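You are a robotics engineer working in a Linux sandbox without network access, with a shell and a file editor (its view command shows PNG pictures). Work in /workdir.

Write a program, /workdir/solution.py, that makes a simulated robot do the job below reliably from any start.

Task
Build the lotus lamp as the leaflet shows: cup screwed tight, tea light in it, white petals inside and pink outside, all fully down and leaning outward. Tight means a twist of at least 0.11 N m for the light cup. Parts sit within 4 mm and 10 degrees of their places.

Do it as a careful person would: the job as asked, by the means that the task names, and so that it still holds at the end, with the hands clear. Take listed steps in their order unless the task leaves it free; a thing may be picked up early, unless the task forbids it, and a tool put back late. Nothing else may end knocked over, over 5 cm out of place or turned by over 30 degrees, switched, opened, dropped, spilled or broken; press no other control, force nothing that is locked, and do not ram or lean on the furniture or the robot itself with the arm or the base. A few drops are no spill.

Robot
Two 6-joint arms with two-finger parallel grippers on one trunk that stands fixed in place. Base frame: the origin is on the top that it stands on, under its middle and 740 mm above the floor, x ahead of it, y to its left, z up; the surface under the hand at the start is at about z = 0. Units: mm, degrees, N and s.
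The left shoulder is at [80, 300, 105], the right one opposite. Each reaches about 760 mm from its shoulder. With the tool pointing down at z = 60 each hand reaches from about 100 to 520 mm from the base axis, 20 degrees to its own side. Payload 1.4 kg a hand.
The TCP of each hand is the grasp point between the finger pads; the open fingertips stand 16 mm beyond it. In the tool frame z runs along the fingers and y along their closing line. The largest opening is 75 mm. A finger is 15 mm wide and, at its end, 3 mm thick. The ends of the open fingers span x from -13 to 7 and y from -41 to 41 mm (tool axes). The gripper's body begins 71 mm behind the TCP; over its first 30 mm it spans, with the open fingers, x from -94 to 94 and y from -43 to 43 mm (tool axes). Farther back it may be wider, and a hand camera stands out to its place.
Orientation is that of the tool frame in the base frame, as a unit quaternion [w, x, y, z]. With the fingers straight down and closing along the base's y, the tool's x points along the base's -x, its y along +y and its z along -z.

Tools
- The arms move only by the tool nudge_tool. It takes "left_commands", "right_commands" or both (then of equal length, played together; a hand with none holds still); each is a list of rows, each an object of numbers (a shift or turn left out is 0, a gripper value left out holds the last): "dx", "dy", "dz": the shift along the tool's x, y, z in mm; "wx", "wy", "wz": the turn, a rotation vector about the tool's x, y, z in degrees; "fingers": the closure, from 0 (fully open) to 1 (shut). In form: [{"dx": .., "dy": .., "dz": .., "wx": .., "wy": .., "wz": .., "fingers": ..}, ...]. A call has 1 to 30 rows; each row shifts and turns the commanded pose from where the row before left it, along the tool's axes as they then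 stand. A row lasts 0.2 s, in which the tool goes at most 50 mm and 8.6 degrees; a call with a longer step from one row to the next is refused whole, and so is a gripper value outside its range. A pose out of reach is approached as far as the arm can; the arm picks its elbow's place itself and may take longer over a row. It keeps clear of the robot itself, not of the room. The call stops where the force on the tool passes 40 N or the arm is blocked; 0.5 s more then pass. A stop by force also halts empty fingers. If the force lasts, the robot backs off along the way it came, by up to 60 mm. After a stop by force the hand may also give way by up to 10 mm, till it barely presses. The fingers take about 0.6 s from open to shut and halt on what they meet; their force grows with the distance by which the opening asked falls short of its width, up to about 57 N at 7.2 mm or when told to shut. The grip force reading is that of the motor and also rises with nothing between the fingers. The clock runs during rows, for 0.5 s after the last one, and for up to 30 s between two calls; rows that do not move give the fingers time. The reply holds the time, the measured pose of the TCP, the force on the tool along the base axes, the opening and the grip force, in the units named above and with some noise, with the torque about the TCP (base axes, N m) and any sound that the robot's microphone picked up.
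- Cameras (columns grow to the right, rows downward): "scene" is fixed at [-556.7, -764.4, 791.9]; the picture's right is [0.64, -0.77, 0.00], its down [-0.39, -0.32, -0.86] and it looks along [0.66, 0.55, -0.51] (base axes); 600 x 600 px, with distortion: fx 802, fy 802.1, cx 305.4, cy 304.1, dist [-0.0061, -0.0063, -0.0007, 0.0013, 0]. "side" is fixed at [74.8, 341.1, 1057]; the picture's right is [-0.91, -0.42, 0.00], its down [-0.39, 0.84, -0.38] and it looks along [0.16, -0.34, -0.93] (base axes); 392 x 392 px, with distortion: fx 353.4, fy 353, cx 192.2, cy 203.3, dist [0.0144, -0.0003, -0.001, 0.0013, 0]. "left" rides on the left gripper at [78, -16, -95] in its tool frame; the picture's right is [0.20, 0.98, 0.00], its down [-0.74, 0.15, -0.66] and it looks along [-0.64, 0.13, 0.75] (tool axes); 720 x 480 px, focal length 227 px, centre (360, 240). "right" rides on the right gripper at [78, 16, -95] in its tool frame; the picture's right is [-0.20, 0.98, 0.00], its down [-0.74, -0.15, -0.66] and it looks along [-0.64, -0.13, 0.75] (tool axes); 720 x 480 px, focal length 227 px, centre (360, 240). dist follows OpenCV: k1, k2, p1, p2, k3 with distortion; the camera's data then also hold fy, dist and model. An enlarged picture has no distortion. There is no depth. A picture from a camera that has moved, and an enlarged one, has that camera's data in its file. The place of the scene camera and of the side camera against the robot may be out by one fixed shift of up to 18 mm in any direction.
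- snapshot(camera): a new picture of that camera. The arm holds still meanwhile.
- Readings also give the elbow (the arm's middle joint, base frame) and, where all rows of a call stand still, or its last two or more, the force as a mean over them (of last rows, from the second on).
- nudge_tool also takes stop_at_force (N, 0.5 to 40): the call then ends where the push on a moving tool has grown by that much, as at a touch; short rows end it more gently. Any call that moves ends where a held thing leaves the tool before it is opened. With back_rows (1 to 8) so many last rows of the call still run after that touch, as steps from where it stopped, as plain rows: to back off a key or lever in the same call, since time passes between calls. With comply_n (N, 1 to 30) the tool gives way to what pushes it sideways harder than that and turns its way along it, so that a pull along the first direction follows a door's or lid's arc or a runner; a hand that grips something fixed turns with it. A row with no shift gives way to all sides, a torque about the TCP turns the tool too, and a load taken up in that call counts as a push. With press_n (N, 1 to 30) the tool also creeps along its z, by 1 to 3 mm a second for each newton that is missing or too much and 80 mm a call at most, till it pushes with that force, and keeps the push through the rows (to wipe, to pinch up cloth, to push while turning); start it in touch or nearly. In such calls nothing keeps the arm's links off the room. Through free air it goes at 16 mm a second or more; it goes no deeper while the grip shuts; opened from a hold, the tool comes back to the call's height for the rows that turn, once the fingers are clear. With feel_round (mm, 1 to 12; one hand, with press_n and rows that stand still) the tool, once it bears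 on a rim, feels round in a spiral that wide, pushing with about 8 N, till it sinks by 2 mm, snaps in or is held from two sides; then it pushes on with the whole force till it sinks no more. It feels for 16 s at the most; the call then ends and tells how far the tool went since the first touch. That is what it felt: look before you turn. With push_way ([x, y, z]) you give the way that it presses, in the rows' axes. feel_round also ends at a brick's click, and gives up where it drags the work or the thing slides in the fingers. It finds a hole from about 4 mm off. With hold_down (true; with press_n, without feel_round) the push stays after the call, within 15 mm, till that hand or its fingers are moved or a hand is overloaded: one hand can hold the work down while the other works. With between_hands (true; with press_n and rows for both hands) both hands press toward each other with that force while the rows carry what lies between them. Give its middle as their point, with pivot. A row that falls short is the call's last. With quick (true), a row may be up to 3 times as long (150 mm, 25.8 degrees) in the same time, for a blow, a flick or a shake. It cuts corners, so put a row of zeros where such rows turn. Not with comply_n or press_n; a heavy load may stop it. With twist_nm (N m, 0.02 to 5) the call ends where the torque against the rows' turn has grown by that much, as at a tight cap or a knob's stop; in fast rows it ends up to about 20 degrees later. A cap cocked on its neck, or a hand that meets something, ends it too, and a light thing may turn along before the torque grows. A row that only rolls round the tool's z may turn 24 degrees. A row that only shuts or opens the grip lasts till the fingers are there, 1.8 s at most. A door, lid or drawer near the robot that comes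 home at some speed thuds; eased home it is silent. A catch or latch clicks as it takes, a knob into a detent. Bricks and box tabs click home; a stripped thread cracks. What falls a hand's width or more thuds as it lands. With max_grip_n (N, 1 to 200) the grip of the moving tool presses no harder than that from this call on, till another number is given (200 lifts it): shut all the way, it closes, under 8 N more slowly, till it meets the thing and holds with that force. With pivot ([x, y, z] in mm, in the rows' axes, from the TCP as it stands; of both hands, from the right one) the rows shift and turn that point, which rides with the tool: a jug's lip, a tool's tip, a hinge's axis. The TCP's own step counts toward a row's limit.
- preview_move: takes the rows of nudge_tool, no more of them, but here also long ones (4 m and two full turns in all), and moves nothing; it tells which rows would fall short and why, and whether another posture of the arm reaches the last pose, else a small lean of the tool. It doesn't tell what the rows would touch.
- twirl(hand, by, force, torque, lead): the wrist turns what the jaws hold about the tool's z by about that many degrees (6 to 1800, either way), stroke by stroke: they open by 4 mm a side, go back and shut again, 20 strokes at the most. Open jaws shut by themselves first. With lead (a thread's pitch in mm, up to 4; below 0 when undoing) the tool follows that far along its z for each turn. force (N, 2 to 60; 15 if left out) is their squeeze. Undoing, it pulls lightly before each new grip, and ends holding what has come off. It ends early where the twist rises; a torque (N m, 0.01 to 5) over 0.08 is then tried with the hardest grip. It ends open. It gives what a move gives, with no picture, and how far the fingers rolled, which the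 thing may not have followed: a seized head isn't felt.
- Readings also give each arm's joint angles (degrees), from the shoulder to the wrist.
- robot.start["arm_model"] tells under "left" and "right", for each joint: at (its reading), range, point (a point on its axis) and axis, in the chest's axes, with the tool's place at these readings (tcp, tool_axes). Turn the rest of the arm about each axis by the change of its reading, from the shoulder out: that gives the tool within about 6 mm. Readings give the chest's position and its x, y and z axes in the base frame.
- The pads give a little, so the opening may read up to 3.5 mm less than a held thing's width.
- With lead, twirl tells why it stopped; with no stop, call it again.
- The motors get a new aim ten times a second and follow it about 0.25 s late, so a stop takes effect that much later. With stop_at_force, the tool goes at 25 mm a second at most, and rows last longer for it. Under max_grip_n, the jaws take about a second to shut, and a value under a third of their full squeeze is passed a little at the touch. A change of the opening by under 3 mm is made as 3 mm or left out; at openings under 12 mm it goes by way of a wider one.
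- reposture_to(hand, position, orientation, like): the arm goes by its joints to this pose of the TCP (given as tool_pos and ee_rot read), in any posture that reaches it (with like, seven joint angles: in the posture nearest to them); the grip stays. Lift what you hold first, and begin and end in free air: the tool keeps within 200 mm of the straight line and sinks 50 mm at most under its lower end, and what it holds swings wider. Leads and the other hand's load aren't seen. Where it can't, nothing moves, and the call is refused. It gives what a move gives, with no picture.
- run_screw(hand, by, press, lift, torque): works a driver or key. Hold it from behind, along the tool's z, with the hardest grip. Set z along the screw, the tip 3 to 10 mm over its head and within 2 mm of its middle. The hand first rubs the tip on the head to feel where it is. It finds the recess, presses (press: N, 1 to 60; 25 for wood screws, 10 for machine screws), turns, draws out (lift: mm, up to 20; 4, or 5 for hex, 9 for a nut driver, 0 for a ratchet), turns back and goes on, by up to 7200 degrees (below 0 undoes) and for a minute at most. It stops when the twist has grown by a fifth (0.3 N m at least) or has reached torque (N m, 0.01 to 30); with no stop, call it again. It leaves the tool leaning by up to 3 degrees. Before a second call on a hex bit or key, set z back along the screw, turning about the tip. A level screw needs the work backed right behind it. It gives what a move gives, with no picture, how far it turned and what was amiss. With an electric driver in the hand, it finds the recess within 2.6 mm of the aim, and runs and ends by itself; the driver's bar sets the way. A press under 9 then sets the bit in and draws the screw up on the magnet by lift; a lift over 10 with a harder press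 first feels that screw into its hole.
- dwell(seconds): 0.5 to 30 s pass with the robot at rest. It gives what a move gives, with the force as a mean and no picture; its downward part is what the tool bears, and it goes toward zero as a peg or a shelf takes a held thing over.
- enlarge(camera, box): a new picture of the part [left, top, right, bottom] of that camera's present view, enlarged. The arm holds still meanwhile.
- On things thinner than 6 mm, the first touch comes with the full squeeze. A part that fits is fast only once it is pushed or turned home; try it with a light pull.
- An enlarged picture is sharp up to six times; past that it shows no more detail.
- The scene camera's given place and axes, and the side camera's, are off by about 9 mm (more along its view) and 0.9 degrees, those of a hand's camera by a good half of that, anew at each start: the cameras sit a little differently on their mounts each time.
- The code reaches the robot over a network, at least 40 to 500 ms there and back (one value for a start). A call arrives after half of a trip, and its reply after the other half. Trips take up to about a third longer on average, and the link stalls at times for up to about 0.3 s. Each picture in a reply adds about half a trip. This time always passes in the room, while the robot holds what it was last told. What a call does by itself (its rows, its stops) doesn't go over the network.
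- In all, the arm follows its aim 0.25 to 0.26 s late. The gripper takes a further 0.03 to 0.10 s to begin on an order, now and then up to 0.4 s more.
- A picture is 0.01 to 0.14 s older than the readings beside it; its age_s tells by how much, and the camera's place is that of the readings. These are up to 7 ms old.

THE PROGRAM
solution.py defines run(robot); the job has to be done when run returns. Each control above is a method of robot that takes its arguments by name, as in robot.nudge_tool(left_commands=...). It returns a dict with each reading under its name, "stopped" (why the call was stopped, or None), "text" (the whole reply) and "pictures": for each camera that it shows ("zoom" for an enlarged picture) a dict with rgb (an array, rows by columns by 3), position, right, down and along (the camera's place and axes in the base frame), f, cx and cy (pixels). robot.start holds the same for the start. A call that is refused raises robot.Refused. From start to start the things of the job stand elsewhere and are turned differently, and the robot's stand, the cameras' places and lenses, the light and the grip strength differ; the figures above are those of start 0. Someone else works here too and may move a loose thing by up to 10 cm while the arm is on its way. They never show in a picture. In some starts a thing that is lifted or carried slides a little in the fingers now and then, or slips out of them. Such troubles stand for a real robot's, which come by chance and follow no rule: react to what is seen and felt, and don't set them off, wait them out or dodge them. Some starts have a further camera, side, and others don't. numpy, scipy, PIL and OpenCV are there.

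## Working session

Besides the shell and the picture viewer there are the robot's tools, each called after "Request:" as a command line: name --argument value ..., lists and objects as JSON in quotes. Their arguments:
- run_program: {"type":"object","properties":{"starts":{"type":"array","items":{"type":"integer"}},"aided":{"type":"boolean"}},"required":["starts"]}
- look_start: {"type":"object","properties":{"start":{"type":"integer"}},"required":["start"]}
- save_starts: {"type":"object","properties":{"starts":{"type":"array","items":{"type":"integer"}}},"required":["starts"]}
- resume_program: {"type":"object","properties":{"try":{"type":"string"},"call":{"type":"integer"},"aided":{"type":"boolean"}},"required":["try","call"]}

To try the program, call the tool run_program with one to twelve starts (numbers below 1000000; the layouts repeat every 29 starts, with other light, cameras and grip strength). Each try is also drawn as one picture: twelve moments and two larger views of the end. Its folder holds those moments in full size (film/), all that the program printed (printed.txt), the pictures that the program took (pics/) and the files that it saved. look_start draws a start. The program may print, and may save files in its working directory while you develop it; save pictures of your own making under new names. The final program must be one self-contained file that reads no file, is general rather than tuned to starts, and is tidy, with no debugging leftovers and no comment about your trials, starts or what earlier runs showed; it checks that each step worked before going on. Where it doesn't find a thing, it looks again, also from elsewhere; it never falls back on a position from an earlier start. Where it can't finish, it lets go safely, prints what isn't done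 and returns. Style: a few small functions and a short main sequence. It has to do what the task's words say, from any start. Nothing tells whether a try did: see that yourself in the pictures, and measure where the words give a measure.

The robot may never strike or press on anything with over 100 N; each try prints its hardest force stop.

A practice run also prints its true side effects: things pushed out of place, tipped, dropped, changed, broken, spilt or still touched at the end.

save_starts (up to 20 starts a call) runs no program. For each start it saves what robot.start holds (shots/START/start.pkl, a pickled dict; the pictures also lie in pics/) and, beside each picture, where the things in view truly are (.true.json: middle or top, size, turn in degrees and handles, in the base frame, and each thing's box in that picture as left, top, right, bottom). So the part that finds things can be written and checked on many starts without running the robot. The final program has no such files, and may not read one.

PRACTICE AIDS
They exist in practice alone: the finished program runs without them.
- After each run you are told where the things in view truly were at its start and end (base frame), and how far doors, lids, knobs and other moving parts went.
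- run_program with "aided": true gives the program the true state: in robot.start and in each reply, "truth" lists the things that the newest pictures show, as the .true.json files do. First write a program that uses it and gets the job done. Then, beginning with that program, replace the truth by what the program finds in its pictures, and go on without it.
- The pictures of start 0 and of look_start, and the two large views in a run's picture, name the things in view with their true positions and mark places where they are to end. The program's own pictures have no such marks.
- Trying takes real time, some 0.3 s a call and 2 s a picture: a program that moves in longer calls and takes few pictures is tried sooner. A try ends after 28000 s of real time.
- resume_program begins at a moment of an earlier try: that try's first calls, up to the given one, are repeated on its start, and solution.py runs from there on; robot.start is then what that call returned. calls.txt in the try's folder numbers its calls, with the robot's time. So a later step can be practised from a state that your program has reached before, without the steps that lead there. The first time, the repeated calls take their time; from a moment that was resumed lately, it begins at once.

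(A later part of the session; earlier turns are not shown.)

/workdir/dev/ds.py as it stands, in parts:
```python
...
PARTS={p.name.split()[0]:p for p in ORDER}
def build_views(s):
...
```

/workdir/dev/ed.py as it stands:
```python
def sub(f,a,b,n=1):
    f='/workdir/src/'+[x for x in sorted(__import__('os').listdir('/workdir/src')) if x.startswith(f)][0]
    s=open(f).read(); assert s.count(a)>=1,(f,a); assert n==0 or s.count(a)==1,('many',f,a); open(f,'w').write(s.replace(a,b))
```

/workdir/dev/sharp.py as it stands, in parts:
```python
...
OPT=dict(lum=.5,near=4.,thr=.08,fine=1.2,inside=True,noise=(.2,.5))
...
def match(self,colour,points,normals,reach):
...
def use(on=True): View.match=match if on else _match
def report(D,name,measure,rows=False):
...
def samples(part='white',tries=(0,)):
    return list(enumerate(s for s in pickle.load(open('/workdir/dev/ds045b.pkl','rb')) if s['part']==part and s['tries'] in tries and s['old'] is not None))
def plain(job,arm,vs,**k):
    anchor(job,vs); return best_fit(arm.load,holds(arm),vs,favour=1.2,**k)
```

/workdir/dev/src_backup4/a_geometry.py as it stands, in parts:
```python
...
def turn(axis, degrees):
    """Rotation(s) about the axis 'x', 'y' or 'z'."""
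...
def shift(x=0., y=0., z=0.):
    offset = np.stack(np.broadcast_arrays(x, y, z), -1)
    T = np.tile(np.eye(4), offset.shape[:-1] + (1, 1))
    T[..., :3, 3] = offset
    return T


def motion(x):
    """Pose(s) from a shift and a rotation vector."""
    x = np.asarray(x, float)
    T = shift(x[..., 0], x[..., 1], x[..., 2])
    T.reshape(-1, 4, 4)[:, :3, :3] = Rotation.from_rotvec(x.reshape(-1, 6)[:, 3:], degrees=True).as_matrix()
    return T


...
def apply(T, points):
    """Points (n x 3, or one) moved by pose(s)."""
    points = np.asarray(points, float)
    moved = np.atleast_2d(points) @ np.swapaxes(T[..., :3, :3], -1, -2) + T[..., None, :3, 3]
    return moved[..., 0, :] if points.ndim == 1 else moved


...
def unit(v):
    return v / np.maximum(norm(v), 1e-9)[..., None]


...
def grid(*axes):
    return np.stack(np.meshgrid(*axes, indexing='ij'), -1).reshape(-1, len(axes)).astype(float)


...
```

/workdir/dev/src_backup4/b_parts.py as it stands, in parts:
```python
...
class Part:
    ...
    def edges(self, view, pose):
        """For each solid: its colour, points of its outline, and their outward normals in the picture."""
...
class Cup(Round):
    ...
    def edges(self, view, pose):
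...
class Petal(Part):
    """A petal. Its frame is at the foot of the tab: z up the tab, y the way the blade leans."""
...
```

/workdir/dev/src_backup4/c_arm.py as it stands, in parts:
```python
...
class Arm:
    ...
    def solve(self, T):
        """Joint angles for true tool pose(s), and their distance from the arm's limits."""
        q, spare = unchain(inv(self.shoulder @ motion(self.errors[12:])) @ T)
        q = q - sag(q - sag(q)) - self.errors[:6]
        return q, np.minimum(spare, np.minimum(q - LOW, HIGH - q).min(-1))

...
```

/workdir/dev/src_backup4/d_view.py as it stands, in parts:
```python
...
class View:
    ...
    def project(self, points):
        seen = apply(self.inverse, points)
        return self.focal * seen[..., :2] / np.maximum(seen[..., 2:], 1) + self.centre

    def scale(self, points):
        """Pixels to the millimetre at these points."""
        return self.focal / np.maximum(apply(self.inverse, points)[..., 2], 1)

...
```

```bash
cd /workdir/dev && cat > t34.py <<'E'
from sharp import *
D=samples(); use(); OPT['base']=1
report(D,'sharp more base',lambda *a:plain(*a,reaches=(8,6,4,3,2,1.3,1,1,1,1)),True)
E
python t34.py | cut -c1-200; grep -h -A6 "seat" ../runs/045_start114/notes.txt | grep -v shown | cut -c1-250 | head -60
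```

```text
0 112 221 l 1 OUT pos [-0.7 -0.8] -> [-0.7 -1.2] dz -0.2 turn [-0.9  0.3  1.7] T-S [-0.7 -0.7  0.2] n 185 0.83 [0.2, 0.2, 0.2] 
1 112 281 l 4 in  pos [ 0.2 -0. ] -> [-0.1  0. ] dz -0.7 turn [-0.3 -0.4 -1.9] T-S [ 0.5 -0.5  0.1] n 166 0.83 [0.2, 0.2, 0.2] 
2 112 335 l 0 in  pos [0.8 1. ] -> [ 8.3 -7.4] dz 4.8 turn [-5.9 -2.1  1.5] T-S [ 1.6 -1.2  0.2] n 137 0.73 [0.2, 0.2, 0.2]   <<<
3 112 436 r 0 OUT pos [-0.7  1.4] -> [-0.9  1.8] dz -0.4 turn [1.7 1.7 1.4] T-S [ 5.2 -3.7 -1.9] n 138 0.76 [0.2, 0.2, 0.2] 
4 112 575 l 4 OUT pos [0.  0.1] -> [-0.2  0.1] dz -0.7 turn [ 1.  -0.2  2.3] T-S [ 0.2 -0.1  0.5] n 165 0.84 [0.2, 0.2, 0.2]   <<<
5 112 654 l 3 in  pos [-0.2  0.2] -> [0.2 1.2] dz 0.4 turn [-0.3  0.1  0.8] T-S [ 0.  -0.6 -0.6] n 172 0.96 [1.5, 0.2, 0.2] 
6 112 698 l 2 OUT pos [-0.1  0.4] -> [-0.4  0.5] dz 0.0 turn [0.1 0.4 0.9] T-S [ 0.1  0.3 -0.4] n 157 0.78 [0.2, 0.2, 0.2]   <<<
7 113 225 l 0 in  pos [ 0.3 -0.2] -> [0.9 1.7] dz 0.8 turn [ 0.1 -0.6  0.4] T-S [ 0.6  0.  -0.5] n 177 0.84 [0.2, 0.2, 0.2]   <<<
8 113 279 l 0 OUT pos [-0.  -0.3] -> [-0.1  0.3] dz -0.6 turn [0.7 0.  0.7] T-S [ 0.   0.2 -0.1] n 144 0.75 [0.2, 0.2, 0.2]   <<<
9 113 343 l 3 in  pos [ 0.3 -0.1] -> [-0.   0.4] dz -0.3 turn [2.4 0.5 2.8] T-S [ 0.2 -0.3  0. ] n 164 0.78 [0.2, 0.2, 0.2] 
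10 113 389 l 0 OUT pos [-0.2  0.5] -> [0.  0.3] dz -0.7 turn [-1.3 -1.8  1.5] T-S [ 0.8 -0.2  0.5] n 139 0.74 [0.2, 0.2, 0.2]   <<<
11 113 502 l 0 in  pos [-0.7  0.6] -> [-0.2 -0.1] dz -0.5 turn [-2.4 -2.  -0.9] T-S [ 1.  -0.6 -0.3] n 145 0.94 [0.2, 0.2, 0.2] 
12 113 550 r 4 OUT pos [ 0.1 -0.4] -> [ 0.1 -1.5] dz 0.0 turn [-2.9  0.5  2.7] T-S [-0.9  0.3 -1.1] n 162 0.82 [0.2, 0.2, 0.2] 
13 113 605 r 4 OUT pos [0.1 0.7] -> [ 0.3 -0.1] dz -0.5 turn [-2.1 -1.3  0.6] T-S [-0.3  0.5 -0.4] n 166 0.79 [0.2, 0.2, 0.2]   <<<
14 113 659 r 4 OUT pos [nan nan] -> [nan nan] dz nan turn [-2.2 -1.6  0.2] T-S [-0.2  0.6 -0.7] n 163 0.73 [0.2, 0.2, 0.2] 
15 113 742 r 4 OUT pos [ 0.3 -0. ] -> [ 0.3 -0.4] dz -0.1 turn [-1.  -0.3 -0.7] T-S [-1.6  1.2 -0.6] n 173 0.84 [0.2, 0.2, 0.2]   <<<
16 113 797 r 4 OUT pos [-0.6 -0.2] -> [-0.5 -0.7] dz -1.2 turn [-2.4 -1.3 -0.8] T-S [0.2 0.3 0.2] n 179 0.71 [0.2, 0.2, 0.2]   <<<
17 114 234 l 3 OUT pos [-1.  -0.2] -> [-1.1 -0.3] dz -0.6 turn [0.7 0.3 0.1] T-S [-0.1 -0.2  0.2] n 182 0.88 [0.2, 0.2, 0.2] 
18 114 292 r 4 OUT pos [ 0.1 -0.6] -> [ 0.1 -1.5] dz 0.3 turn [-2.4  0.2  1.2] T-S [-1.2  0.4 -0.6] n 155 0.74 [0.2, 0.2, 0.2] 
19 114 341 r 4 OUT pos [0.3 0. ] -> [ 0.3 -0.7] dz -0.3 turn [-1.4 -0.3 -0.5] T-S [-0.4  0.  -1. ] n 168 0.87 [0.2, 0.2, 0.2]   <<<
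20 114 392 r 4 OUT pos [0.3 0.3] -> [0.5 0. ] dz -0.0 turn [-0.5 -0.7 -1.4] T-S [-1.1  0.7 -1.4] n 158 0.80 [0.2, 0.2, 0.2]   <<<
21 114 464 l 0 OUT pos [-0.1  0.5] -> [0.2 0.3] dz -0.9 turn [-1.6 -1.4  0.7] T-S [-1.5  0.2 -1.3] n 150 0.82 [0.2, 0.2, 0.2]   <<<
22 114 558 r 1 OUT pos [0.4 1.6] -> [-1.7  1.7] dz -0.4 turn [-0.3  3.3 -1.5] T-S [-0.4 -0.6  0.2] n 127 0.84 [0.2, 0.2, 0.2] 
23 114 619 l 2 in  pos [-0.3  0.3] -> [-0.  -0.5] dz -0.8 turn [-2.1 -0.4  1.2] T-S [ 0.  -0.3  0.1] n 172 0.79 [0.2, 0.2, 0.2] 
24 114 664 l 0 OUT pos [0.7 0.6] -> [0.8 0.5] dz -0.3 turn [-0.2  0.3 -1.2] T-S [-0.1 -0.2 -0.1] n 190 0.90 [1.5, 0.2, 0.2]   <<<
25 115 224 l 4 in  pos [ 0.  -0.1] -> [-0.1 -0.1] dz -0.5 turn [ 0.8 -0.1 -0.4] T-S [ 0.1 -0.6 -0.2] n 152 0.84 [0.2, 0.2, 0.2] 
26 115 271 l 0 OUT pos [0.3 0.1] -> [-4.6 -3.7] dz -3.7 turn [-1.5  2.2 -1.3] T-S [-0.6 -0.8 -0.2] n 161 0.84 [0.2, 0.2, 0.2] 
27 115 354 l 0 in  pos [-0.4 -0.1] -> [-0.1 -0.8] dz -0.8 turn [-3.2 -1.9  2.2] T-S [ 0.7 -1.   0.5] n 143 0.80 [0.2, 0.2, 0.2] 
28 115 411 l 0 OUT pos [ 0.3 -0.6] -> [ 0.2 -0.3] dz -0.1 turn [ 0.5 -0.4 -2.2] T-S [-0.5 -0.4 -0.1] n 154 0.85 [0.2, 0.2, 0.2]   <<<
29 115 526 l 2 in  pos [0.1 0.6] -> [0.1 0.5] dz -0.2 turn [-0.2  0.1 -0.8] T-S [ 0.3 -0.2 -0.5] n 141 0.79 [0.2, 0.2, 0.2] 
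30 115 573 l 0 in  pos [ 2.7 -0.5] -> [ 3.7 -1.8] dz 1.6 turn [-0.9 -0.7 -0.3] T-S [ 0.2 -0.5  0.3] n 153 0.85 [0.2, 0.2, 0.2]   <<<
31 115 661 l 3 OUT pos [-1.2  0.8] -> [-1.5  0.8] dz -0.2 turn [-0.7  0.4  3.4] T-S [-0.  -0.  -1.1] n 167 0.87 [0.2, 0.2, 0.2] 
32 115 750 r 1 in  pos [-0.1 -0.2] -> [-0.3 -0. ] dz -0.3 turn [-0.6 -0.2  0.5] T-S [ 0.1 -0.3 -1. ] n 186 0.93 [1.5, 0.2, 0.2] 
33 116 234 l 0 OUT pos [ 1.2 -0.3] -> [ 4.8 -3. ] dz 1.8 turn [-3.7 -2.8  1.1] T-S [-0.2 -0.4 -0.5] n 136 0.82 [0.2, 0.2, 0.2] 
34 116 306 l 2 in  pos [ 1.5 -0.2] -> [ 1.5 -0.1] dz -0.3 turn [0.7 0.1 0.6] T-S [-0.2 -0.  -0.1] n 161 0.89 [0.2, 0.2, 0.2] 
35 116 353 l 1 OUT pos [-0.2  0.3] -> [-0.1 -0.3] dz -0.6 turn [-0.7 -0.2  1.5] T-S [-1.1 -0.1 -0.1] n 146 0.76 [0.2, 0.2, 0.2]   <<<
36 116 437 l 4 in  pos [-0.2 -0. ] -> [-0.3  0.3] dz -0.4 turn [0.6 0.6 0.7] T-S [-0.1 -0.4 -0.3] n 162 0.90 [1.5, 0.2, 0.2] 
37 116 499 r 3 OUT pos [ 0.4 -0.5] -> [ 0.6 -0.3] dz -0.2 turn [ 0.8 -0.5 -0.5] T-S [-0.2  1.4 -0.5] n 153 0.87 [0.2, 0.2, 0.2]   <<<
38 117 348 r 1 OUT pos [-0.2  0.1] -> [-3.1 -0.3] dz -3.3 turn [-1.2  5.6  0.4] T-S [ 0.  -0.4 -0.5] n 91 0.58 [0.2, 0.2, 0.2] 
39 117 426 r 4 OUT pos [0.  0.4] -> [-0.1  0.7] dz -0.4 turn [-0.1 -0.2 -0.4] T-S [-1.1  0.7 -0.8] n 166 0.75 [0.2, 0.2, 0.2]   <<<
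40 117 509 l 0 OUT pos [ 0.2 -0.2] -> [ 0.6 -0.2] dz -0.6 turn [ 0.2 -0.8 -2.5] T-S [ 0.8 -0.7  0.2] n 118 0.72 [0.2, 0.2, 0.2]   <<<
41 117 561 l 1 in  pos [-0.4 -0.8] -> [-0.1 -1.4] dz -0.7 turn [-1.8 -1.9  1.4] T-S [ 0.9 -0.4 -0.3] n 105 0.76 [0.2, 0.2, 0.2]   <<<
42 117 616 l 0 OUT pos [nan nan] -> [nan nan] dz nan turn [ 0.4 -0.9 -0.4] T-S [0.9 0.3 0.7] n 137 0.73 [0.2, 0.2, 0.2] 
43 117 684 r 1 in  pos [-0.4 -0.8] -> [-0.4 -1.1] dz -0.8 turn [ 0.4  0.6 -0.1] T-S [-0.5  0.6 -0.4] n 137 0.80 [0.2, 0.2, 0.2] 
44 118 210 r 1 OUT pos [-0.2  0.3] -> [-0.2  0.2] dz -0.7 turn [-0.2  0.8  1.8] T-S [-1.2 -0.1  0.4] n 126 0.81 [0.2, 0.2, 0.2]   <<<
45 118 269 l 3 OUT pos [-0.2 -0.3] -> [-0.5 -0.3] dz -0.5 turn [0.9 0.1 2.6] T-S [ 0.1  0.4 -0.5] n 150 0.87 [0.2, 0.2, 0.2]   <<<
46 118 328 l 2 in  pos [0.1 0.1] -> [-0.1 -0.9] dz -0.8 turn [-2.5  0.5 -1.8] T-S [0.7 0.7 0.2] n 167 0.82 [0.2, 0.2, 0.2] 
47 118 373 r 4 OUT pos [-0.1  0.2] -> [ 0.  -0.6] dz -0.9 turn [-3.1 -1.6 -0.2] T-S [ 0.7 -0.9 -0. ] n 176 0.90 [0.2, 0.2, 0.2]   <<<
48 118 422 r 4 in  pos [-0.3  0.1] -> [-0.3 -0.1] dz -0.9 turn [-1.5 -0.7  0.3] T-S [-0.  -0.4  0. ] n 181 0.92 [0.2, 0.2, 0.2] 
49 118 471 l 0 in  pos [ 0.6 -1. ] -> [ 1.4 -0.3] dz -0.2 turn [ 0.9 -1.2  0.5] T-S [ 0.8 -0.3  0.1] n 154 0.83 [0.2, 0.2, 0.2] 
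50 119 204 r 1 OUT pos [-0.2  0.3] -> [-0.5  0.5] dz -0.3 turn [0.3 1.2 1.6] T-S [-0.8 -0.8  0.1] n 156 0.83 [0.2, 0.2, 0.2]   <<<
51 119 254 r 1 OUT pos [ 0.2 -0. ] -> [ 0.6 -0.3] dz -0.6 turn [-0.9 -0.4  2.2] T-S [-0.9  0.1 -0.5] n 147 0.76 [0.2, 0.2, 0.2]   <<<
52 119 307 r 0 in  pos [0.2 0.1] -> [-1.1 -0.2] dz -1.2 turn [-1.1  2.8 -0.8] T-S [ 0.1 -0.2 -0.3] n 159 0.82 [0.2, 0.2, 0.2] 
53 119 361 r 0 in  pos [-0.1  0.4] -> [-0.8  0.2] dz -0.7 turn [-0.6  1.4 -0. ] T-S [-0.1 -0.4  0.3] n 143 0.79 [0.2, 0.2, 0.2] 
54 119 469 l 4 in  pos [ 0.2 -0.3] -> [1.1 0.8] dz 0.5 turn [ 1.2 -0.3 -1.3] T-S [-0.3  0.1 -0.3] n 142 0.94 [0.2, 0.2, 0.2] 
55 119 514 l 2 in  pos [-0.5  0.8] -> [-0.4  0.6] dz -0.5 turn [-0.2 -0.1  0. ] T-S [-0.8 -0.7 -0.1] n 154 0.95 [0.2, 0.2, 0.2] 
56 119 561 l 3 OUT pos [-0.3 -0.3] -> [-0.4 -0.5] dz -0.5 turn [-0.2 -0.1  1.1] T-S [-1.6  0.6  0.1] n 174 0.96 [0.2, 0.2, 0.2]   <<<
57 119 618 r 0 in  pos [ 0.4 -0.2] -> [ 0.1 -0.3] dz -0.6 turn [-0.5  0.4  0.3] T-S [ 0.  -0.8  1.3] n 194 0.90 [0.2, 0.2, 0.2] 
58 120 256 r 0 OUT pos [-1.1 -0.5] -> [-1.5 -0.7] dz -0.4 turn [-0.   0.6  0.8] T-S [-0.9  0.   0.6] n 211 0.96 [0.2, 0.2, 0.2] 
59 120 317 l 2 OUT pos [-0.2  0.2] -> [-0.4 -0.3] dz -0.7 turn [-1.6  0.5  4.8] T-S [-0.4  0.1 -0. ] n 142 0.62 [0.2, 0.2, 0.2]   <<<
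60 120 376 l 4 OUT pos [-0.4 -1.7] -> [-0.7 -2. ] dz -0.9 turn [0.3 0.4 0.9] T-S [-0.8 -0.5  0.3] n 173 0.90 [0.2, 0.2, 0.2] 
61 120 477 r 1 in  pos [0.5 1.3] -> [-0.1  1.4] dz -1.2 turn [-0.4  0.8 -0.2] T-S [-0.1 -0.3  0.5] n 132 0.82 [0.2, 0.2, 0.2]   <<<
62 120 524 l 4 in  pos [0.3 0.3] -> [0.6 0.1] dz -0.8 turn [-0.  -0.8 -0.2] T-S [-0.6  0.1 -0.4] n 138 0.84 [0.2, 0.2, 0.2] 
63 120 568 l 3 in  pos [-0.2  0.2] -> [-0.2  0.3] dz -0.4 turn [2.4 0.6 1. ] T-S [-0.7 -0.2 -0.4] n 189 0.97 [0.2, 0.2, 0.2] 
64 121 302 l 0 in  pos [-0.4 -0.1] -> [ 2.6 -2.5] dz 1.8 turn [-2.9 -2.2  1. ] T-S [ 0.1 -1.1  0.4] n 140 0.79 [0.2, 0.2, 0.2]   <<<
65 121 396 l 0 in  pos [0.2 0.1] -> [ 5.  -2.8] dz 2.4 turn [-2.1 -4.   2.5] T-S [ 0.2 -0.9 -0.4] n 137 0.76 [0.2, 0.2, 0.2]   <<<
66 121 473 l 0 in  pos [ 0.4 -0.3] -> [ 3.6 -3.5] dz 1.4 turn [-3.1 -2.4 -1. ] T-S [-0.2 -0.7  0.5] n 140 0.88 [0.2, 0.2, 0.2]   <<<
67 121 613 l 2 in  pos [ 0.1 -0.5] -> [-0.1 -0.3] dz -0.3 turn [0.5 0.4 2. ] T-S [-0.2 -0.3  0.3] n 155 0.79 [0.2, 0.2, 0.2] 
68 121 661 r 3 OUT pos [-0.3 -0.2] -> [-0.2 -0.4] dz -0.6 turn [-0.6 -1.  -5.1] T-S [-0.6  0.6 -1.1] n 125 0.67 [0.2, 0.2, 0.2]   <<<
69 122 229 l 4 in  pos [-0.1  0.3] -> [-1.5 -0.7] dz -1.5 turn [ 0.1  1.3 -1. ] T-S [1.3 0.7 0.2] n 158 0.84 [0.2, 0.2, 0.2]   <<<
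70 122 275 l 0 in  pos [ 0.3 -0.3] -> [ 0.1 -0.2] dz -0.7 turn [-0.1  0.1  0.2] T-S [ 0.6 -0.7  0.3] n 154 0.87 [0.2, 0.2, 0.2] 
71 122 320 l 2 in  pos [-0.4  0.1] -> [-0.2 -0. ] dz -0.0 turn [-0.9 -1.   0.2] T-S [ 0.1  0.6 -0.4] n 130 0.59 [0.2, 0.2, 0.2] 
72 122 367 r 1 in  pos [-0.2  0.2] -> [-0.4  0.4] dz -0.4 turn [0.1 0.6 1.3] T-S [-0.5 -0.3  0.3] n 135 0.75 [0.2, 0.2, 0.2] 
73 122 475 l 3 in  pos [ 0.2 -0.1] -> [-0.2  0.5] dz 0.1 turn [-0.   0.1  1.6] T-S [-0.2  0.9 -0.4] n 163 0.93 [0.2, 0.2, 0.2] 
74 123 238 l 2 OUT pos [ 0.2 -0.3] -> [ 0.3 -0.4] dz -0.6 turn [ 0.4 -0.9  1.5] T-S [ 0.8 -0.  -0.6] n 189 0.88 [0.2, 0.2, 0.2]   <<<
75 123 295 r 1 in  pos [ 0.9 -0. ] -> [ 0.8 -0.1] dz -0.7 turn [-0.1  0.6  0. ] T-S [-0.4 -0.1 -0. ] n 157 0.89 [0.2, 0.2, 0.2] 
76 123 342 l 4 in  pos [0.4 0.2] -> [0.5 1.2] dz 0.0 turn [0.2 0.4 1.7] T-S [-0.1 -1.1 -0.6] n 183 0.86 [0.2, 0.2, 0.2]   <<<
77 123 386 l 0 OUT pos [0.3 0. ] -> [ 0.7 -1.1] dz -0.3 turn [-4.  -1.4  2.5] T-S [ 0.3 -1.1  0.1] n 180 0.89 [1.5, 0.2, 0.2] 
78 123 437 l 0 OUT pos [0.3 0.3] -> [ 0.9 -0.2] dz 0.2 turn [-3.  -1.8  1.2] T-S [ 0.3 -0.5  0.7] n 176 0.86 [1.5, 0.2, 0.2]   <<<
79 123 489 l 0 in  pos [-0.2  0.3] -> [ 2.  -2.6] dz 2.0 turn [-3.9 -1.8 -0.1] T-S [-0.6  0.5 -0.2] n 155 0.85 [1.5, 0.2, 0.2]   <<<
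80 123 632 l 0 in  pos [-0.2 -0.4] -> [ 0.4 -1.4] dz 0.2 turn [-2.8 -1.3  1.2] T-S [-0.4  0.4 -1.3] n 165 0.88 [1.5, 0.2, 0.2]   <<<
81 123 784 l 0 in  pos [-0.2 -1.2] -> [-0.3 -1.1] dz -1.8 turn [-1.9 -1.5  0.2] T-S [ 0.3 -0.1  0.4] n 165 0.93 [1.5, 0.2, 0.2] 
82 123 829 l 3 in  pos [-0.3  0. ] -> [-0.1 -0.1] dz -0.6 turn [ 1.4 -0.8  0.4] T-S [-0.6  0.8 -0.3] n 148 0.91 [0.2, 0.2, 0.2] 
sharp more base T-S med [-0.07 -0.19 -0.14] mad-sd [0.57 0.61 0.54] >2: 2 of 83 AUC 0.50 in: med 0.74 >1.2: 12/42 out: <.8: 26/39 n 156 sh 0.84
#88 t204 seat right 0
#91 t210 sight_load right
#96 t219   best_fit cup [92, 94, 96] share 0.65 n 134 moved 1.1/3
#96 t219   seen [-1.8 -0.8 15.9  2.2 -0.2  0.6] believed [-2.4 -0.6 16.1 -0.4  0.   0.6] true centre - seen [0.2 0.2 0.1] tilt 0
#98 t224   sink True (-0.2 0.1 6.5) |(0.0 -0.7 -0.1)F6
#102 t227 tighten
--
#169 t432 seat right 0
#172 t441 sight_load right
#177 t449   best_fit tea light [173, 175, 177] share 0.49 n 68 moved 2.6/1
#177 t449   seen [  -1.3   -1.1   15.8   -1.3   -0.2 -134.1] believed [  -1.1    0.2   18.    -0.5   -0.4 -134. ] true centre - seen [-0.4  1.1  0.2] tilt 1
#182 t460   sink False (0.9 -0.6 9.9) (-0.1 0.6 13.6) (0.0 0.6 9.2) (-0.1 -0.1 11.0) |(-1.9 0.7 7.5)F5
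#185 t464 sight_load right
#190 t469   best_fit tea light [186, 188, 190] share 0.53 n 70 moved 1.7/3
--
#225 t541 seat left 3
#229 t554 sight_load left
#234 t563   best_fit white petal [230, 232, 234] share 0.82 n 139 moved 2.6/1
#234 t563   seen [-0.1 -0.5 28.6 -0.3 -0.1 -1.6] believed [ 0.2  2.3 29.1  0.1 -0.5 -0.4] true centre - seen [ 0.1 -0.8 -0.3] tilt 1
#239 t574   sink False (0.9 2.5 23.1) (-1.1 -1.2 22.8) (1.0 1.2 22.2) (-1.0 -0.2 21.4) |(-0.7 -4.7 19.2)F7
#242 t579 sight_load left
#247 t588   best_fit white petal [243, 245, 247] share 0.79 n 119 moved 1.0/3
--
#283 t661 seat right 4
#287 t674 sight_load right
#292 t680   best_fit white petal [288, 290, 292] share 0.68 n 130 moved 4.0/6
#292 t680   seen [-0.9  0.  30.5  3.   0.2 -5.7] believed [ 0.3  0.9 28.8  0.1 -0.4  0. ] true centre - seen [-1.2  1.5 -1.6] tilt 0
#297 t691   sink False (-0.6 -0.6 23.4) (0.5 0.5 22.0) (1.0 -0.2 20.7) (0.1 -0.6 22.9) |(0.6 -4.0 19.1)F8
#300 t696 sight_load right
#305 t701   best_fit white petal [301, 303, 305] share 0.74 n 156 moved 1.9/3
--
#332 t744 seat right 4
#336 t752 sight_load right
#341 t760   best_fit white petal [337, 339, 341] share 0.87 n 149 moved 0.8/3
#341 t760   seen [-0.4  3.3 29.4  3.2  0.3  0.4] believed [ 0.6  0.8 29.3  0.2 -0.2  0. ] true centre - seen [-0.5  0.5 -1.5] tilt 1
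#344 t768   sink False (-0.2 0.4 22.8) (0.3 0.0 23.3) |(-1.3 -4.9 19.0)F5
#347 t772 sight_load right
#352 t782   best_fit white petal [348, 350, 352] share 0.78 n 137 moved 1.7/2
--
#383 t833 seat right 4
#387 t841 sight_load right
#392 t848   best_fit white petal [388, 390, 392] share 0.81 n 139 moved 0.6/3
#392 t848   seen [-0.4  3.3 29.5  2.4  0.9  1.3] believed [-0.3  1.5 29.6 -0.   0.   0.1] true centre - seen [-1.3  0.8 -1.5] tilt 1
#394 t853   sink False (0.3 0.3 23.5) |(-0.3 -1.4 18.9)F5
#397 t858 sight_load right
#402 t863   best_fit white petal [398, 400, 402] share 0.75 n 137 moved 0.7/3
--
#455 t980 seat left 0
#459 t993 sight_load left
#464 t1000   best_fit white petal [460, 462, 464] share 0.74 n 117 moved 3.3/3
#464 t1000   seen [ 2.6 -2.  31.6  0.9  0.1 -3. ] believed [ 1.1 -2.7 29.  -0.3  0.1 -0.4] true centre - seen [-2.4  1.2 -2.4] tilt 0
#469 t1011   sink False (-0.4 -2.9 24.1) (2.2 -0.1 22.5) (-0.8 -0.6 21.4) (-0.1 0.5 22.2) |(-1.2 5.1 19.0)F4
#472 t1015 sight_load left
#477 t1020   best_fit white petal [473, 475, 477] share 0.69 n 107 moved 6.0/7
--
#490 t1044 !!!! seat a move was refused: row 1 steps farther than a row can; nothing moved ['seat:189', 'sink:66', 'sink:168', 'come_down:151', 'fo:72', 'follow:29', 'follow:107', 'rows:113', 'command:89']
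#490 t1044 clear_hands
#492 t1051 lay_down left
#497 t1067 build
#497 t1067 inspect
```

```bash
cd /workdir/dev && cat > t35.py <<'E'
# petal model from sharp edges
from sharp import *
use(); OPT['base']=1
name=sys.argv[1]; part=PARTS[name]
D=samples(name,(0,1) if name=='white' else (0,1,2))[::2 if name=='white' else 1]
p0=np.array([part.length,*part.widths,18 if name=='white' else 42,24,16,5.5,9,3,0,0,0.])
names='len w0 w1 w2 w3 w4 w5 w6 lean knee fold thick tabx taby foot ky edge'.split()
ST_=part.STATIONS
def solids(p):
    x,y,z=grid((0,1),(-p[11]/2,p[11]/2),ST_).T; x=x*np.interp(z,ST_,p[1:8])
    half=apply(shift(0,p[15],p[9])@turn('x',-p[8])@turn('z',-p[10]),np.c_[x,y,z*p[0]])
    tab=np.vstack([grid((.7-p[12],p[12]-.7),(.7-p[13],p[13]-.7),[p[14]]),grid((-p[12],p[12]),(-p[13],p[13]),(p[14]+1,p[9]+1))])
    return [tab,half,half*[-1,1,1]]
def resid(p,pose,obs):
    out=[]; S=solids(p)
    for v,j,px,sc in obs:
        q=v.project(apply(pose,S[j])); h=cv2.convexHull(q.astype(np.float32),returnPoints=False)[:,0]
        n=unit(q[np.roll(h,-1)]-q[h])[:,::-1]*[1,-1]; out.append(((px@n.T-(n*q[h]).sum(1)).max(1)-p[16])/sc)
    return np.concatenate(out)
data=[]
for i,s in D:
    job,arm,vs=build_views(s); f=plain(job,arm,vs,reaches=(8,6,4,3,2,1.3,1,1,1,1))
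    if f.share<.72 or max(v.slack for v in vs)>1: continue
    obs=[]
    for v in vs:
        for j,(c,P,n) in enumerate(part.edges(v,f.pose)):
            if not len(P): continue
            m,ok,_=v.match(c,P,n,1.); sc=v.scale(P)
            if ok.any(): obs.append((v,j,(v.project(P)+n*(m*sc)[:,None])[ok],sc[ok]))
        v.rgb=v.labels=v.light=None
    data.append([f.pose,obs])
print(len(data))
p=p0.copy(); prior=np.array([2,1,1,1,1,1,1,1,2,2,2,1,.5,.5,1e-4,1,.3])
for it in range(6):
    H=np.diag(1/prior**2); g=-(p-p0)/prior**2; keep=[]; allr=[]
    for d in data:
        pose,obs=d; r=resid(p,pose,obs); w=1/np.sqrt(.2**2+(r/1.2)**2)/2
        A=np.stack([(resid(p,pose@motion(e*.02),obs)-r)/.02 for e in np.eye(6)],1)*w[:,None]
        B=np.stack([(resid(p+e*.02,pose,obs)-r)/.02 for e in np.eye(len(p))],1)*w[:,None]
        Ai=np.linalg.pinv(A); Bp=B-A@(Ai@B); rp=r*w-A@(Ai@(r*w)); H+=Bp.T@Bp; g-=Bp.T@rp; keep.append((Ai,B,r*w)); allr.append(r)
    dp=np.linalg.solve(H,g); p+=dp
    for d,(Ai,B,r) in zip(data,keep): d[0]=d[0]@motion(-Ai@(r+B@dp))
    r=np.concatenate(allr); print(it,'mad %.3f'%(1.48*np.median(abs(r))),dict(zip(names,p.round(2).tolist())),flush=True)
print(np.sqrt(np.diag(inv(H)))); V=np.vstack(solids(p)); print(V.max(0)-V.min(0))
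E
(python t35.py white > o1.txt & python t35.py pink > o2.txt; wait); cat o1.txt o2.txt
```

```text
58
0 mad 0.286 {'len': 69.74, 'w0': 8.87, 'w1': 16.46, 'w2': 21.87, 'w3': 22.84, 'w4': 19.76, 'w5': 11.06, 'w6': 0.26, 'lean': 17.97, 'knee': 23.9, 'fold': 15.75, 'thick': 5.48, 'tabx': 8.91, 'taby': 3.06, 'foot': 0.0, 'ky': -0.03, 'edge': -0.01}
1 mad 0.169 {'len': 69.69, 'w0': 8.81, 'w1': 16.28, 'w2': 21.66, 'w3': 22.65, 'w4': 19.56, 'w5': 10.89, 'w6': 0.16, 'lean': 17.93, 'knee': 23.88, 'fold': 15.65, 'thick': 5.53, 'tabx': 8.88, 'taby': 3.07, 'foot': 0.0, 'ky': -0.06, 'edge': -0.0}
2 mad 0.149 {'len': 69.7, 'w0': 8.78, 'w1': 16.2, 'w2': 21.57, 'w3': 22.59, 'w4': 19.48, 'w5': 10.8, 'w6': 0.08, 'lean': 17.9, 'knee': 23.87, 'fold': 15.63, 'thick': 5.57, 'tabx': 8.87, 'taby': 3.08, 'foot': 0.0, 'ky': -0.06, 'edge': -0.0}
3 mad 0.145 {'len': 69.71, 'w0': 8.77, 'w1': 16.17, 'w2': 21.52, 'w3': 22.56, 'w4': 19.44, 'w5': 10.76, 'w6': 0.05, 'lean': 17.88, 'knee': 23.87, 'fold': 15.62, 'thick': 5.59, 'tabx': 8.87, 'taby': 3.09, 'foot': 0.0, 'ky': -0.07, 'edge': -0.02}
4 mad 0.142 {'len': 69.72, 'w0': 8.77, 'w1': 16.15, 'w2': 21.51, 'w3': 22.55, 'w4': 19.42, 'w5': 10.74, 'w6': 0.02, 'lean': 17.87, 'knee': 23.87, 'fold': 15.62, 'thick': 5.61, 'tabx': 8.87, 'taby': 3.09, 'foot': 0.0, 'ky': -0.07, 'edge': -0.03}
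5 mad 0.140 {'len': 69.74, 'w0': 8.77, 'w1': 16.14, 'w2': 21.5, 'w3': 22.54, 'w4': 19.41, 'w5': 10.72, 'w6': -0.01, 'lean': 17.86, 'knee': 23.87, 'fold': 15.61, 'thick': 5.62, 'tabx': 8.87, 'taby': 3.09, 'foot': 0.0, 'ky': -0.07, 'edge': -0.04}
[0.18 0.09 0.07 0.06 0.07 0.07 0.1  0.16 0.1  0.12 0.17 0.06 0.03 0.03 0.   0.06 0.09]
[44.94 28.78 91.08]
22
0 mad 0.291 {'len': 75.86, 'w0': 8.8, 'w1': 19.8, 'w2': 26.46, 'w3': 27.54, 'w4': 23.67, 'w5': 13.15, 'w6': 0.06, 'lean': 42.35, 'knee': 23.93, 'fold': 16.02, 'thick': 5.29, 'tabx': 8.82, 'taby': 2.98, 'foot': 0.0, 'ky': 0.05, 'edge': 0.23}
1 mad 0.194 {'len': 75.92, 'w0': 8.73, 'w1': 19.68, 'w2': 26.34, 'w3': 27.43, 'w4': 23.53, 'w5': 13.08, 'w6': 0.01, 'lean': 42.49, 'knee': 23.88, 'fold': 16.2, 'thick': 5.25, 'tabx': 8.76, 'taby': 2.99, 'foot': 0.0, 'ky': 0.08, 'edge': 0.28}
2 mad 0.180 {'len': 75.95, 'w0': 8.7, 'w1': 19.63, 'w2': 26.29, 'w3': 27.4, 'w4': 23.47, 'w5': 13.05, 'w6': -0.01, 'lean': 42.56, 'knee': 23.86, 'fold': 16.32, 'thick': 5.24, 'tabx': 8.74, 'taby': 2.99, 'foot': 0.0, 'ky': 0.1, 'edge': 0.28}
3 mad 0.175 {'len': 75.95, 'w0': 8.7, 'w1': 19.61, 'w2': 26.26, 'w3': 27.39, 'w4': 23.46, 'w5': 13.04, 'w6': 0.0, 'lean': 42.59, 'knee': 23.86, 'fold': 16.38, 'thick': 5.25, 'tabx': 8.73, 'taby': 3.0, 'foot': 0.0, 'ky': 0.11, 'edge': 0.28}
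4 mad 0.173 {'len': 75.95, 'w0': 8.7, 'w1': 19.6, 'w2': 26.24, 'w3': 27.38, 'w4': 23.45, 'w5': 13.04, 'w6': -0.01, 'lean': 42.6, 'knee': 23.87, 'fold': 16.41, 'thick': 5.25, 'tabx': 8.73, 'taby': 3.0, 'foot': 0.0, 'ky': 0.12, 'edge': 0.28}
5 mad 0.171 {'len': 75.96, 'w0': 8.7, 'w1': 19.59, 'w2': 26.23, 'w3': 27.38, 'w4': 23.45, 'w5': 13.04, 'w6': -0.01, 'lean': 42.6, 'knee': 23.87, 'fold': 16.43, 'thick': 5.26, 'tabx': 8.73, 'taby': 3.0, 'foot': 0.0, 'ky': 0.12, 'edge': 0.27}
[0.19 0.12 0.08 0.08 0.13 0.08 0.1  0.23 0.16 0.1  0.2  0.08 0.04 0.05 0.   0.1  0.13]
[54.   56.94 81.48]
```

```bash
cd /workdir/dev && python - <<'E'
from ed import sub
sub('b',"WHITE = Petal('white', 70., (9, 16.9, 22.4, 23.4, 20.2, 11.3, .3), 18., 37.5, YELLOW_TOP, 0)","WHITE = Petal('white', 69.8, (8.8, 16.1, 21.5, 22.5, 19.4, 10.7, .1), 17.9, 37.5, YELLOW_TOP, 0)")
sub('b',"PINK = Petal('pink', 75.8, (9, 20.1, 26.8, 28., 24.1, 13.4, .3), 42., 60., GREEN_TOP, 36)","PINK = Petal('pink', 76., (8.9, 19.8, 26.5, 27.6, 23.7, 13.2, .2), 42.4, 60., GREEN_TOP, 36)")
sub('b',"KNEE, FOLD, THICK = 24., 16., 5.5","KNEE, FOLD, THICK = 23.9, 15.8, 5.55")
sub('b',"grid((-8.3, 8.3), (-2.3, 2.3), [0]), grid((-9, 9), (-3, 3), (1, 25))","grid((-8.2, 8.2), (-2.35, 2.35), [0]), grid((-8.9, 8.9), (-3.05, 3.05), (1, 25))")
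E
cat > t34.py <<'E'
from sharp import *
D=samples(); use(); OPT['base']=1
if sys.argv[1]=='a': report(D,'sharp more base',lambda *a:plain(*a,reaches=(8,6,4,3,2,1.3,1,1,1,1)),True)
else: report(samples('pink'),'sharp more base',lambda *a:plain(*a,reaches=(8,6,4,3,2,1.3,1,1,1,1)),True)
E
(python t34.py a > o1.txt & python t34.py b > o2.txt; wait); grep -v " in " o1.txt | cut -c1-130; cut -c1-130 o2.txt; tail -1 o1.txt
```

```text
0 112 221 l 1 OUT pos [-0.7 -0.8] -> [-0.6 -1. ] dz -0.0 turn [-0.1 -0.1  1.3] T-S [-0.6 -0.2  0. ] n 213 0.96 [0.2, 0.2, 0.2] 
3 112 436 r 0 OUT pos [-0.7  1.4] -> [-0.9  1.8] dz -0.5 turn [2.8 2.4 2.2] T-S [ 4.8 -2.9 -2. ] n 147 0.81 [0.2, 0.2, 0.2] 
4 112 575 l 4 OUT pos [0.  0.1] -> [-0.3  0. ] dz -0.7 turn [ 1.  -0.1  0.6] T-S [-0.1  0.2 -0.4] n 180 0.91 [0.2, 0.2, 0.2]   <<<
6 112 698 l 2 OUT pos [-0.1  0.4] -> [-0.5  0.8] dz 0.3 turn [1.2 0.5 0.8] T-S [ 0.1  0.9 -0.7] n 188 0.91 [0.2, 0.2, 0.2]   <<<
8 113 279 l 0 OUT pos [-0.  -0.3] -> [0.  0.6] dz -0.4 turn [1.  0.2 0.4] T-S [-0.3  0.3 -0.3] n 160 0.82 [0.2, 0.2, 0.2]   <<<
10 113 389 l 0 OUT pos [-0.2  0.5] -> [0.1 0.3] dz -0.5 turn [-0.9 -1.7  2.2] T-S [0.7 0.1 0.4] n 170 0.91 [0.2, 0.2, 0.2]   <<<
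12 113 550 r 4 OUT pos [ 0.1 -0.4] -> [ 0.2 -1.4] dz -0.4 turn [-2.9 -0.2  4. ] T-S [-0.1  0.4 -0.5] n 211 0.95 [0.2, 0.2, 0.2] 
13 113 605 r 4 OUT pos [0.1 0.7] -> [ 0.2 -0.1] dz -0.4 turn [-2.  -0.5  2.5] T-S [-0.6  0.6 -0.5] n 196 0.93 [0.2, 0.2, 0.2]   <<
14 113 659 r 4 OUT pos [nan nan] -> [nan nan] dz nan turn [-2.4 -0.9  2.8] T-S [-0.4  0.6 -0.5] n 200 0.88 [0.2, 0.2, 0.2] 
15 113 742 r 4 OUT pos [ 0.3 -0. ] -> [ 0.3 -0.7] dz -0.8 turn [-2.  -0.6  3.9] T-S [-0.7  0.6  0.3] n 200 0.93 [0.2, 0.2, 0.2] 
16 113 797 r 4 OUT pos [-0.6 -0.2] -> [-0.7 -0.8] dz -0.9 turn [-2.2 -0.1  3.2] T-S [ 0.1  0.6 -0.1] n 215 0.85 [0.2, 0.2, 0.2] 
17 114 234 l 3 OUT pos [-1.  -0.2] -> [-1.2 -0. ] dz -0.4 turn [1.1 0.4 0.1] T-S [-0.  -0.1  0.1] n 198 0.95 [0.2, 0.2, 0.2] 
18 114 292 r 4 OUT pos [ 0.1 -0.6] -> [ 0.2 -1.7] dz -0.4 turn [-2.9 -0.4  3.9] T-S [-0.4  0.2  0.4] n 211 0.92 [0.2, 0.2, 0.2] 
19 114 341 r 4 OUT pos [0.3 0. ] -> [ 0.3 -0.7] dz -0.7 turn [-1.6 -0.6  2. ] T-S [ 0.2 -0.  -0.5] n 195 0.96 [0.2, 0.2, 0.2]   <<
20 114 392 r 4 OUT pos [0.3 0.3] -> [ 0.4 -0.3] dz -0.5 turn [-1.5 -0.7  1.8] T-S [-0.6  0.3 -0.7] n 192 0.89 [0.2, 0.2, 0.2]   <<
21 114 464 l 0 OUT pos [-0.1  0.5] -> [-0.2  0.5] dz -1.1 turn [-0.7 -0.7  2.1] T-S [-1.4  0.7 -1. ] n 154 0.84 [0.2, 0.2, 0.2]   
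22 114 558 r 1 OUT pos [0.4 1.6] -> [-1.4  1.7] dz -0.4 turn [ 0.7  2.7 -2. ] T-S [-0.3  0.1  0.2] n 136 0.89 [0.2, 0.2, 0.2] 
24 114 664 l 0 OUT pos [0.7 0.6] -> [0.8 0.6] dz -0.6 turn [ 0.5  0.4 -1.3] T-S [-0.2  0.3  0.2] n 191 0.91 [1.5, 0.2, 0.2]   <<<
26 115 271 l 0 OUT pos [0.3 0.1] -> [-4.4 -3.6] dz -3.6 turn [-0.3  1.9 -2.5] T-S [-0.7  0.  -0.4] n 170 0.88 [0.2, 0.2, 0.2] 
28 115 411 l 0 OUT pos [ 0.3 -0.6] -> [ 0.2 -0.2] dz -0.1 turn [ 1.2  0.3 -1. ] T-S [-0.7  0.1 -0.3] n 152 0.84 [0.2, 0.2, 0.2]   
31 115 661 l 3 OUT pos [-1.2  0.8] -> [-1.4  0.7] dz -0.3 turn [-1.  -0.3  4.6] T-S [ 0.6 -0.1 -0.9] n 168 0.87 [0.2, 0.2, 0.2] 
33 116 234 l 0 OUT pos [ 1.2 -0.3] -> [ 4.3 -2.6] dz 1.6 turn [-2.7 -2.2  1.9] T-S [-0.1  0.1 -0.4] n 141 0.85 [0.2, 0.2, 0.2] 
35 116 353 l 1 OUT pos [-0.2  0.3] -> [-0.2 -0.2] dz -0.5 turn [-1.1  0.   3.3] T-S [-0.9 -0.4 -0.1] n 184 0.94 [0.2, 0.2, 0.2]   
37 116 499 r 3 OUT pos [ 0.4 -0.5] -> [ 0.7 -0.4] dz -0.3 turn [-0.3 -0.9  0.1] T-S [ 0.1  0.7 -0.2] n 170 0.93 [0.2, 0.2, 0.2]   
38 117 348 r 1 OUT pos [-0.2  0.1] -> [-2.6 -0.2] dz -3.6 turn [-0.5  5.1  0.3] T-S [-0.1  0.1 -0.2] n 105 0.67 [0.2, 0.2, 0.2] 
39 117 426 r 4 OUT pos [0.  0.4] -> [ 0.3 -0.7] dz -0.9 turn [-2.1 -0.2  3.4] T-S [-0.8  0.5  0.2] n 191 0.82 [0.2, 0.2, 0.2] 
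40 117 509 l 0 OUT pos [ 0.2 -0.2] -> [ 0.5 -0.1] dz -0.5 turn [ 0.9 -0.  -2. ] T-S [ 0.3 -0.2  0.1] n 136 0.84 [0.2, 0.2, 0.2]   
42 117 616 l 0 OUT pos [nan nan] -> [nan nan] dz nan turn [ 0.9 -0.8 -1.3] T-S [0.7 0.7 0.7] n 139 0.77 [0.2, 0.2, 0.2] 
44 118 210 r 1 OUT pos [-0.2  0.3] -> [ 1.  -1.2] dz -3.4 turn [-4.5 -2.6  1.3] T-S [ 0.3 -2.   4.3] n 71 0.45 [0.2, 0.2, 0.2] 
45 118 269 l 3 OUT pos [-0.2 -0.3] -> [-0.2 -0.5] dz -0.7 turn [ 0.6 -0.9  2.7] T-S [ 0.6  0.4 -0.2] n 168 0.91 [0.2, 0.2, 0.2]   
47 118 373 r 4 OUT pos [-0.1  0.2] -> [ 0.  -0.4] dz -0.8 turn [-2.2 -1.2  1.4] T-S [ 0.6 -0.4 -0.2] n 191 0.96 [0.2, 0.2, 0.2]   
50 119 204 r 1 OUT pos [-0.2  0.3] -> [-0.4  0.5] dz -0.3 turn [0.9 0.8 1.6] T-S [-0.6 -0.4  0.1] n 172 0.92 [0.2, 0.2, 0.2]   <<<
51 119 254 r 1 OUT pos [ 0.2 -0. ] -> [ 0.6 -0.2] dz -0.6 turn [-0.6 -0.6  3.1] T-S [-0.4  0.2 -0.4] n 154 0.80 [0.2, 0.2, 0.2]   
56 119 561 l 3 OUT pos [-0.3 -0.3] -> [-0.2 -0.7] dz -0.7 turn [-0.3 -0.8  2.1] T-S [-1.   0.8  0.4] n 194 1.00 [0.2, 0.2, 0.2]   
58 120 256 r 0 OUT pos [-1.1 -0.5] -> [-2.4 -1.2] dz 0.5 turn [-0.4  1.   0.1] T-S [-0.5  0.2 -0.1] n 215 0.99 [0.2, 0.2, 0.2] 
59 120 317 l 2 OUT pos [-0.2  0.2] -> [-0.3 -0.3] dz -0.3 turn [-1.5  0.2  3.2] T-S [-0.3  0.2 -0.3] n 188 0.82 [0.2, 0.2, 0.2]   
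60 120 376 l 4 OUT pos [-0.4 -1.7] -> [-0.5 -2. ] dz -0.9 turn [0.8 0.1 0.4] T-S [-0.7  0.1  0.4] n 186 0.94 [0.2, 0.2, 0.2] 
68 121 661 r 3 OUT pos [-0.3 -0.2] -> [ 0.3 -1.5] dz -1.0 turn [-1.9 -1.4 -2.4] T-S [-0.4  0.7 -0.3] n 146 0.75 [0.2, 0.2, 0.2] 
74 123 238 l 2 OUT pos [ 0.2 -0.3] -> [ 0.2 -0.3] dz -0.5 turn [ 0.7 -0.7  1.1] T-S [ 0.6  0.1 -0.6] n 207 0.97 [0.2, 0.2, 0.2]   
77 123 386 l 0 OUT pos [0.3 0. ] -> [ 1.  -1.6] dz 0.5 turn [-2.8 -0.8  4.2] T-S [-0.4  0.4 -0.7] n 178 0.89 [1.5, 0.2, 0.2] 
78 123 437 l 0 OUT pos [0.3 0.3] -> [ 1.5 -1. ] dz 1.3 turn [-2.1 -0.7  3.5] T-S [-0.6  1.1 -0.5] n 176 0.88 [1.5, 0.2, 0.2] 
sharp more base T-S med [-0.12  0.18 -0.12] mad-sd [0.44 0.38 0.35] >2: 2 of 83 AUC 0.55 in: med 0.71 >1.2: 12/42 out: <.8: 20/39 
0 115 795 r 3 in  pos [0.4 0.3] -> [0.7 0.5] dz -0.0 turn [ 0.8 -0.4 -0.2] T-S [ 0.5  0.  -0.2] n 198 0.98 [0.2, 0.2, 0.2] 
1 116 583 r 3 in  pos [-0.  -0.2] -> [ 0.5 -0. ] dz -0.5 turn [ 1.1 -0.7 -0.4] T-S [-0.3 -1.   0.5] n 187 0.89 [0.2, 0.2, 0.2] 
2 116 627 r 4 in  pos [ 0.2 -0. ] -> [0.8 0.3] dz 0.4 turn [2.3 0.1 0.9] T-S [-0.4  0.3 -0.1] n 130 0.57 [0.2, 0.2, 0.2] 
3 116 673 r 2 in  pos [0.5 0.4] -> [0.6 0.3] dz -0.0 turn [ 0.7 -0.2  0.2] T-S [ 0.4 -0.1  0.3] n 190 0.98 [0.2, 0.2, 0.2] 
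4 116 737 l 1 OUT pos [-0.4  0. ] -> [-0.8 -0.1] dz -0.1 turn [0.4 0.5 0.2] T-S [-0.   0.4 -0.4] n 176 0.95 [0.2, 0.2, 0.2]   <<<
5 116 821 l 0 in  pos [-0.   0.4] -> [-0.8  0. ] dz 0.5 turn [-0.3  1.2  0.7] T-S [-0.3 -0.9 -0. ] n 170 0.77 [0.2, 0.2, 0.2] 
6 118 504 l 0 in  pos [ 0.7 -0.4] -> [ 1.  -1.3] dz 1.6 turn [-1.4  0.3  2.7] T-S [ 0.1 -1.1  0.1] n 149 0.65 [0.2, 0.2, 0.2]   <<
7 118 558 l 0 OUT pos [nan nan] -> [nan nan] dz nan turn [-0.9  0.1  1.5] T-S [-2.  -5.   3.9] n 80 0.40 [0.2, 0.2, 0.2] 
8 118 675 r 4 OUT pos [-0.3  0.1] -> [-2.5 -0.2] dz 1.6 turn [-2.9 -0.4 -0.8] T-S [ 0.3 -0.7  0.4] n 138 0.68 [0.2, 0.2, 0.2] 
9 118 733 l 0 in  pos [-0.4  0.6] -> [-0.1  0.4] dz 0.3 turn [-0.   0.1  0.7] T-S [-0.1  0.  -0.5] n 159 0.73 [1.5, 0.2, 0.2] 
10 118 782 r 3 in  pos [0.1 0.6] -> [0.3 0.6] dz -0.0 turn [ 0.3 -0.4 -0.4] T-S [ 1.1  0.6 -0.1] n 208 0.93 [0.2, 0.2, 0.2] 
11 118 837 r 2 in  pos [-0.  0.] -> [-0.1 -0.4] dz -0.5 turn [ 0.2  0.4 -1. ] T-S [ 0.5  0.1 -0.1] n 169 0.99 [0.2, 0.2, 0.2] 
12 119 664 r 0 in  pos [-0.2 -0.2] -> [ 0.3 -0. ] dz 0.1 turn [ 0.3 -0.3  0.2] T-S [-0.  -0.1 -0.1] n 181 0.92 [0.2, 0.2, 0.2] 
13 119 768 l 1 in  pos [-0.1 -0.5] -> [-0.  -0.5] dz 0.0 turn [ 0.2  0.1 -0.4] T-S [-1.3 -0.1  0.4] n 223 0.96 [0.2, 0.2, 0.2] 
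14 119 815 r 4 in  pos [ 0.7 -0.3] -> [ 0.7 -0.5] dz 0.5 turn [0.1 0.3 0.3] T-S [-0.4  0.5 -0.1] n 206 0.84 [0.2, 0.2, 0.2] 
15 120 616 r 0 in  pos [ 0.  -0.1] -> [ 0.8 -0.1] dz -0.1 turn [ 0.6 -0.7  0.1] T-S [-0.3 -0.2 -0.1] n 146 0.78 [0.2, 0.2, 0.2] 
16 120 661 l 1 in  pos [-0.1 -0.2] -> [-0.9 -0.6] dz -0.1 turn [-0.3  0.3 -1. ] T-S [ 0.1 -0.8  0.2] n 251 0.90 [0.2, 0.2, 0.2] 
17 122 507 l 0 in  pos [ 0.1 -0.1] -> [-0.1 -0.4] dz 0.2 turn [0.2 0.3 0.3] T-S [-0.1  0.2 -0.3] n 201 0.89 [0.2, 0.2, 0.2] 
18 122 539 l 1 in  pos [ 0.4 -0.2] -> [-0.3 -0.2] dz 0.6 turn [-0.2  0.6  0. ] T-S [ 0.5 -0.4 -0.3] n 190 0.95 [0.2, 0.2, 0.2] 
19 122 587 r 4 in  pos [ 0.4 -0.4] -> [-0.4 -0.4] dz 0.3 turn [0.1 2.2 2.4] T-S [ 0.5 -0.2  0.5] n 204 0.81 [0.2, 0.2, 0.2] 
20 122 635 r 3 in  pos [0.  0.1] -> [ 0.1 -0.1] dz -0.3 turn [0.7 0.3 0.8] T-S [-0.   0.3 -0.3] n 179 0.77 [0.2, 0.2, 0.2] 
21 122 680 r 2 in  pos [-0.2 -0.3] -> [-0.6 -0.3] dz 0.5 turn [ 0.6  0.  -0.4] T-S [-0.5  0.5 -0.3] n 127 0.97 [0.2, 0.2, 0.2] 
sharp more base T-S med [-0.05 -0.08 -0.08] mad-sd [0.49 0.53 0.35] >2: 1 of 22 AUC 0.92 in: med 0.49 >1.2: 1/19 out: <.8: 1/2 n 1
sharp more base T-S med [-0.12  0.18 -0.12] mad-sd [0.44 0.38 0.35] >2: 2 of 83 AUC 0.55 in: med 0.71 >1.2: 12/42 out: <.8: 20/39 n 170 sh 0.89
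```

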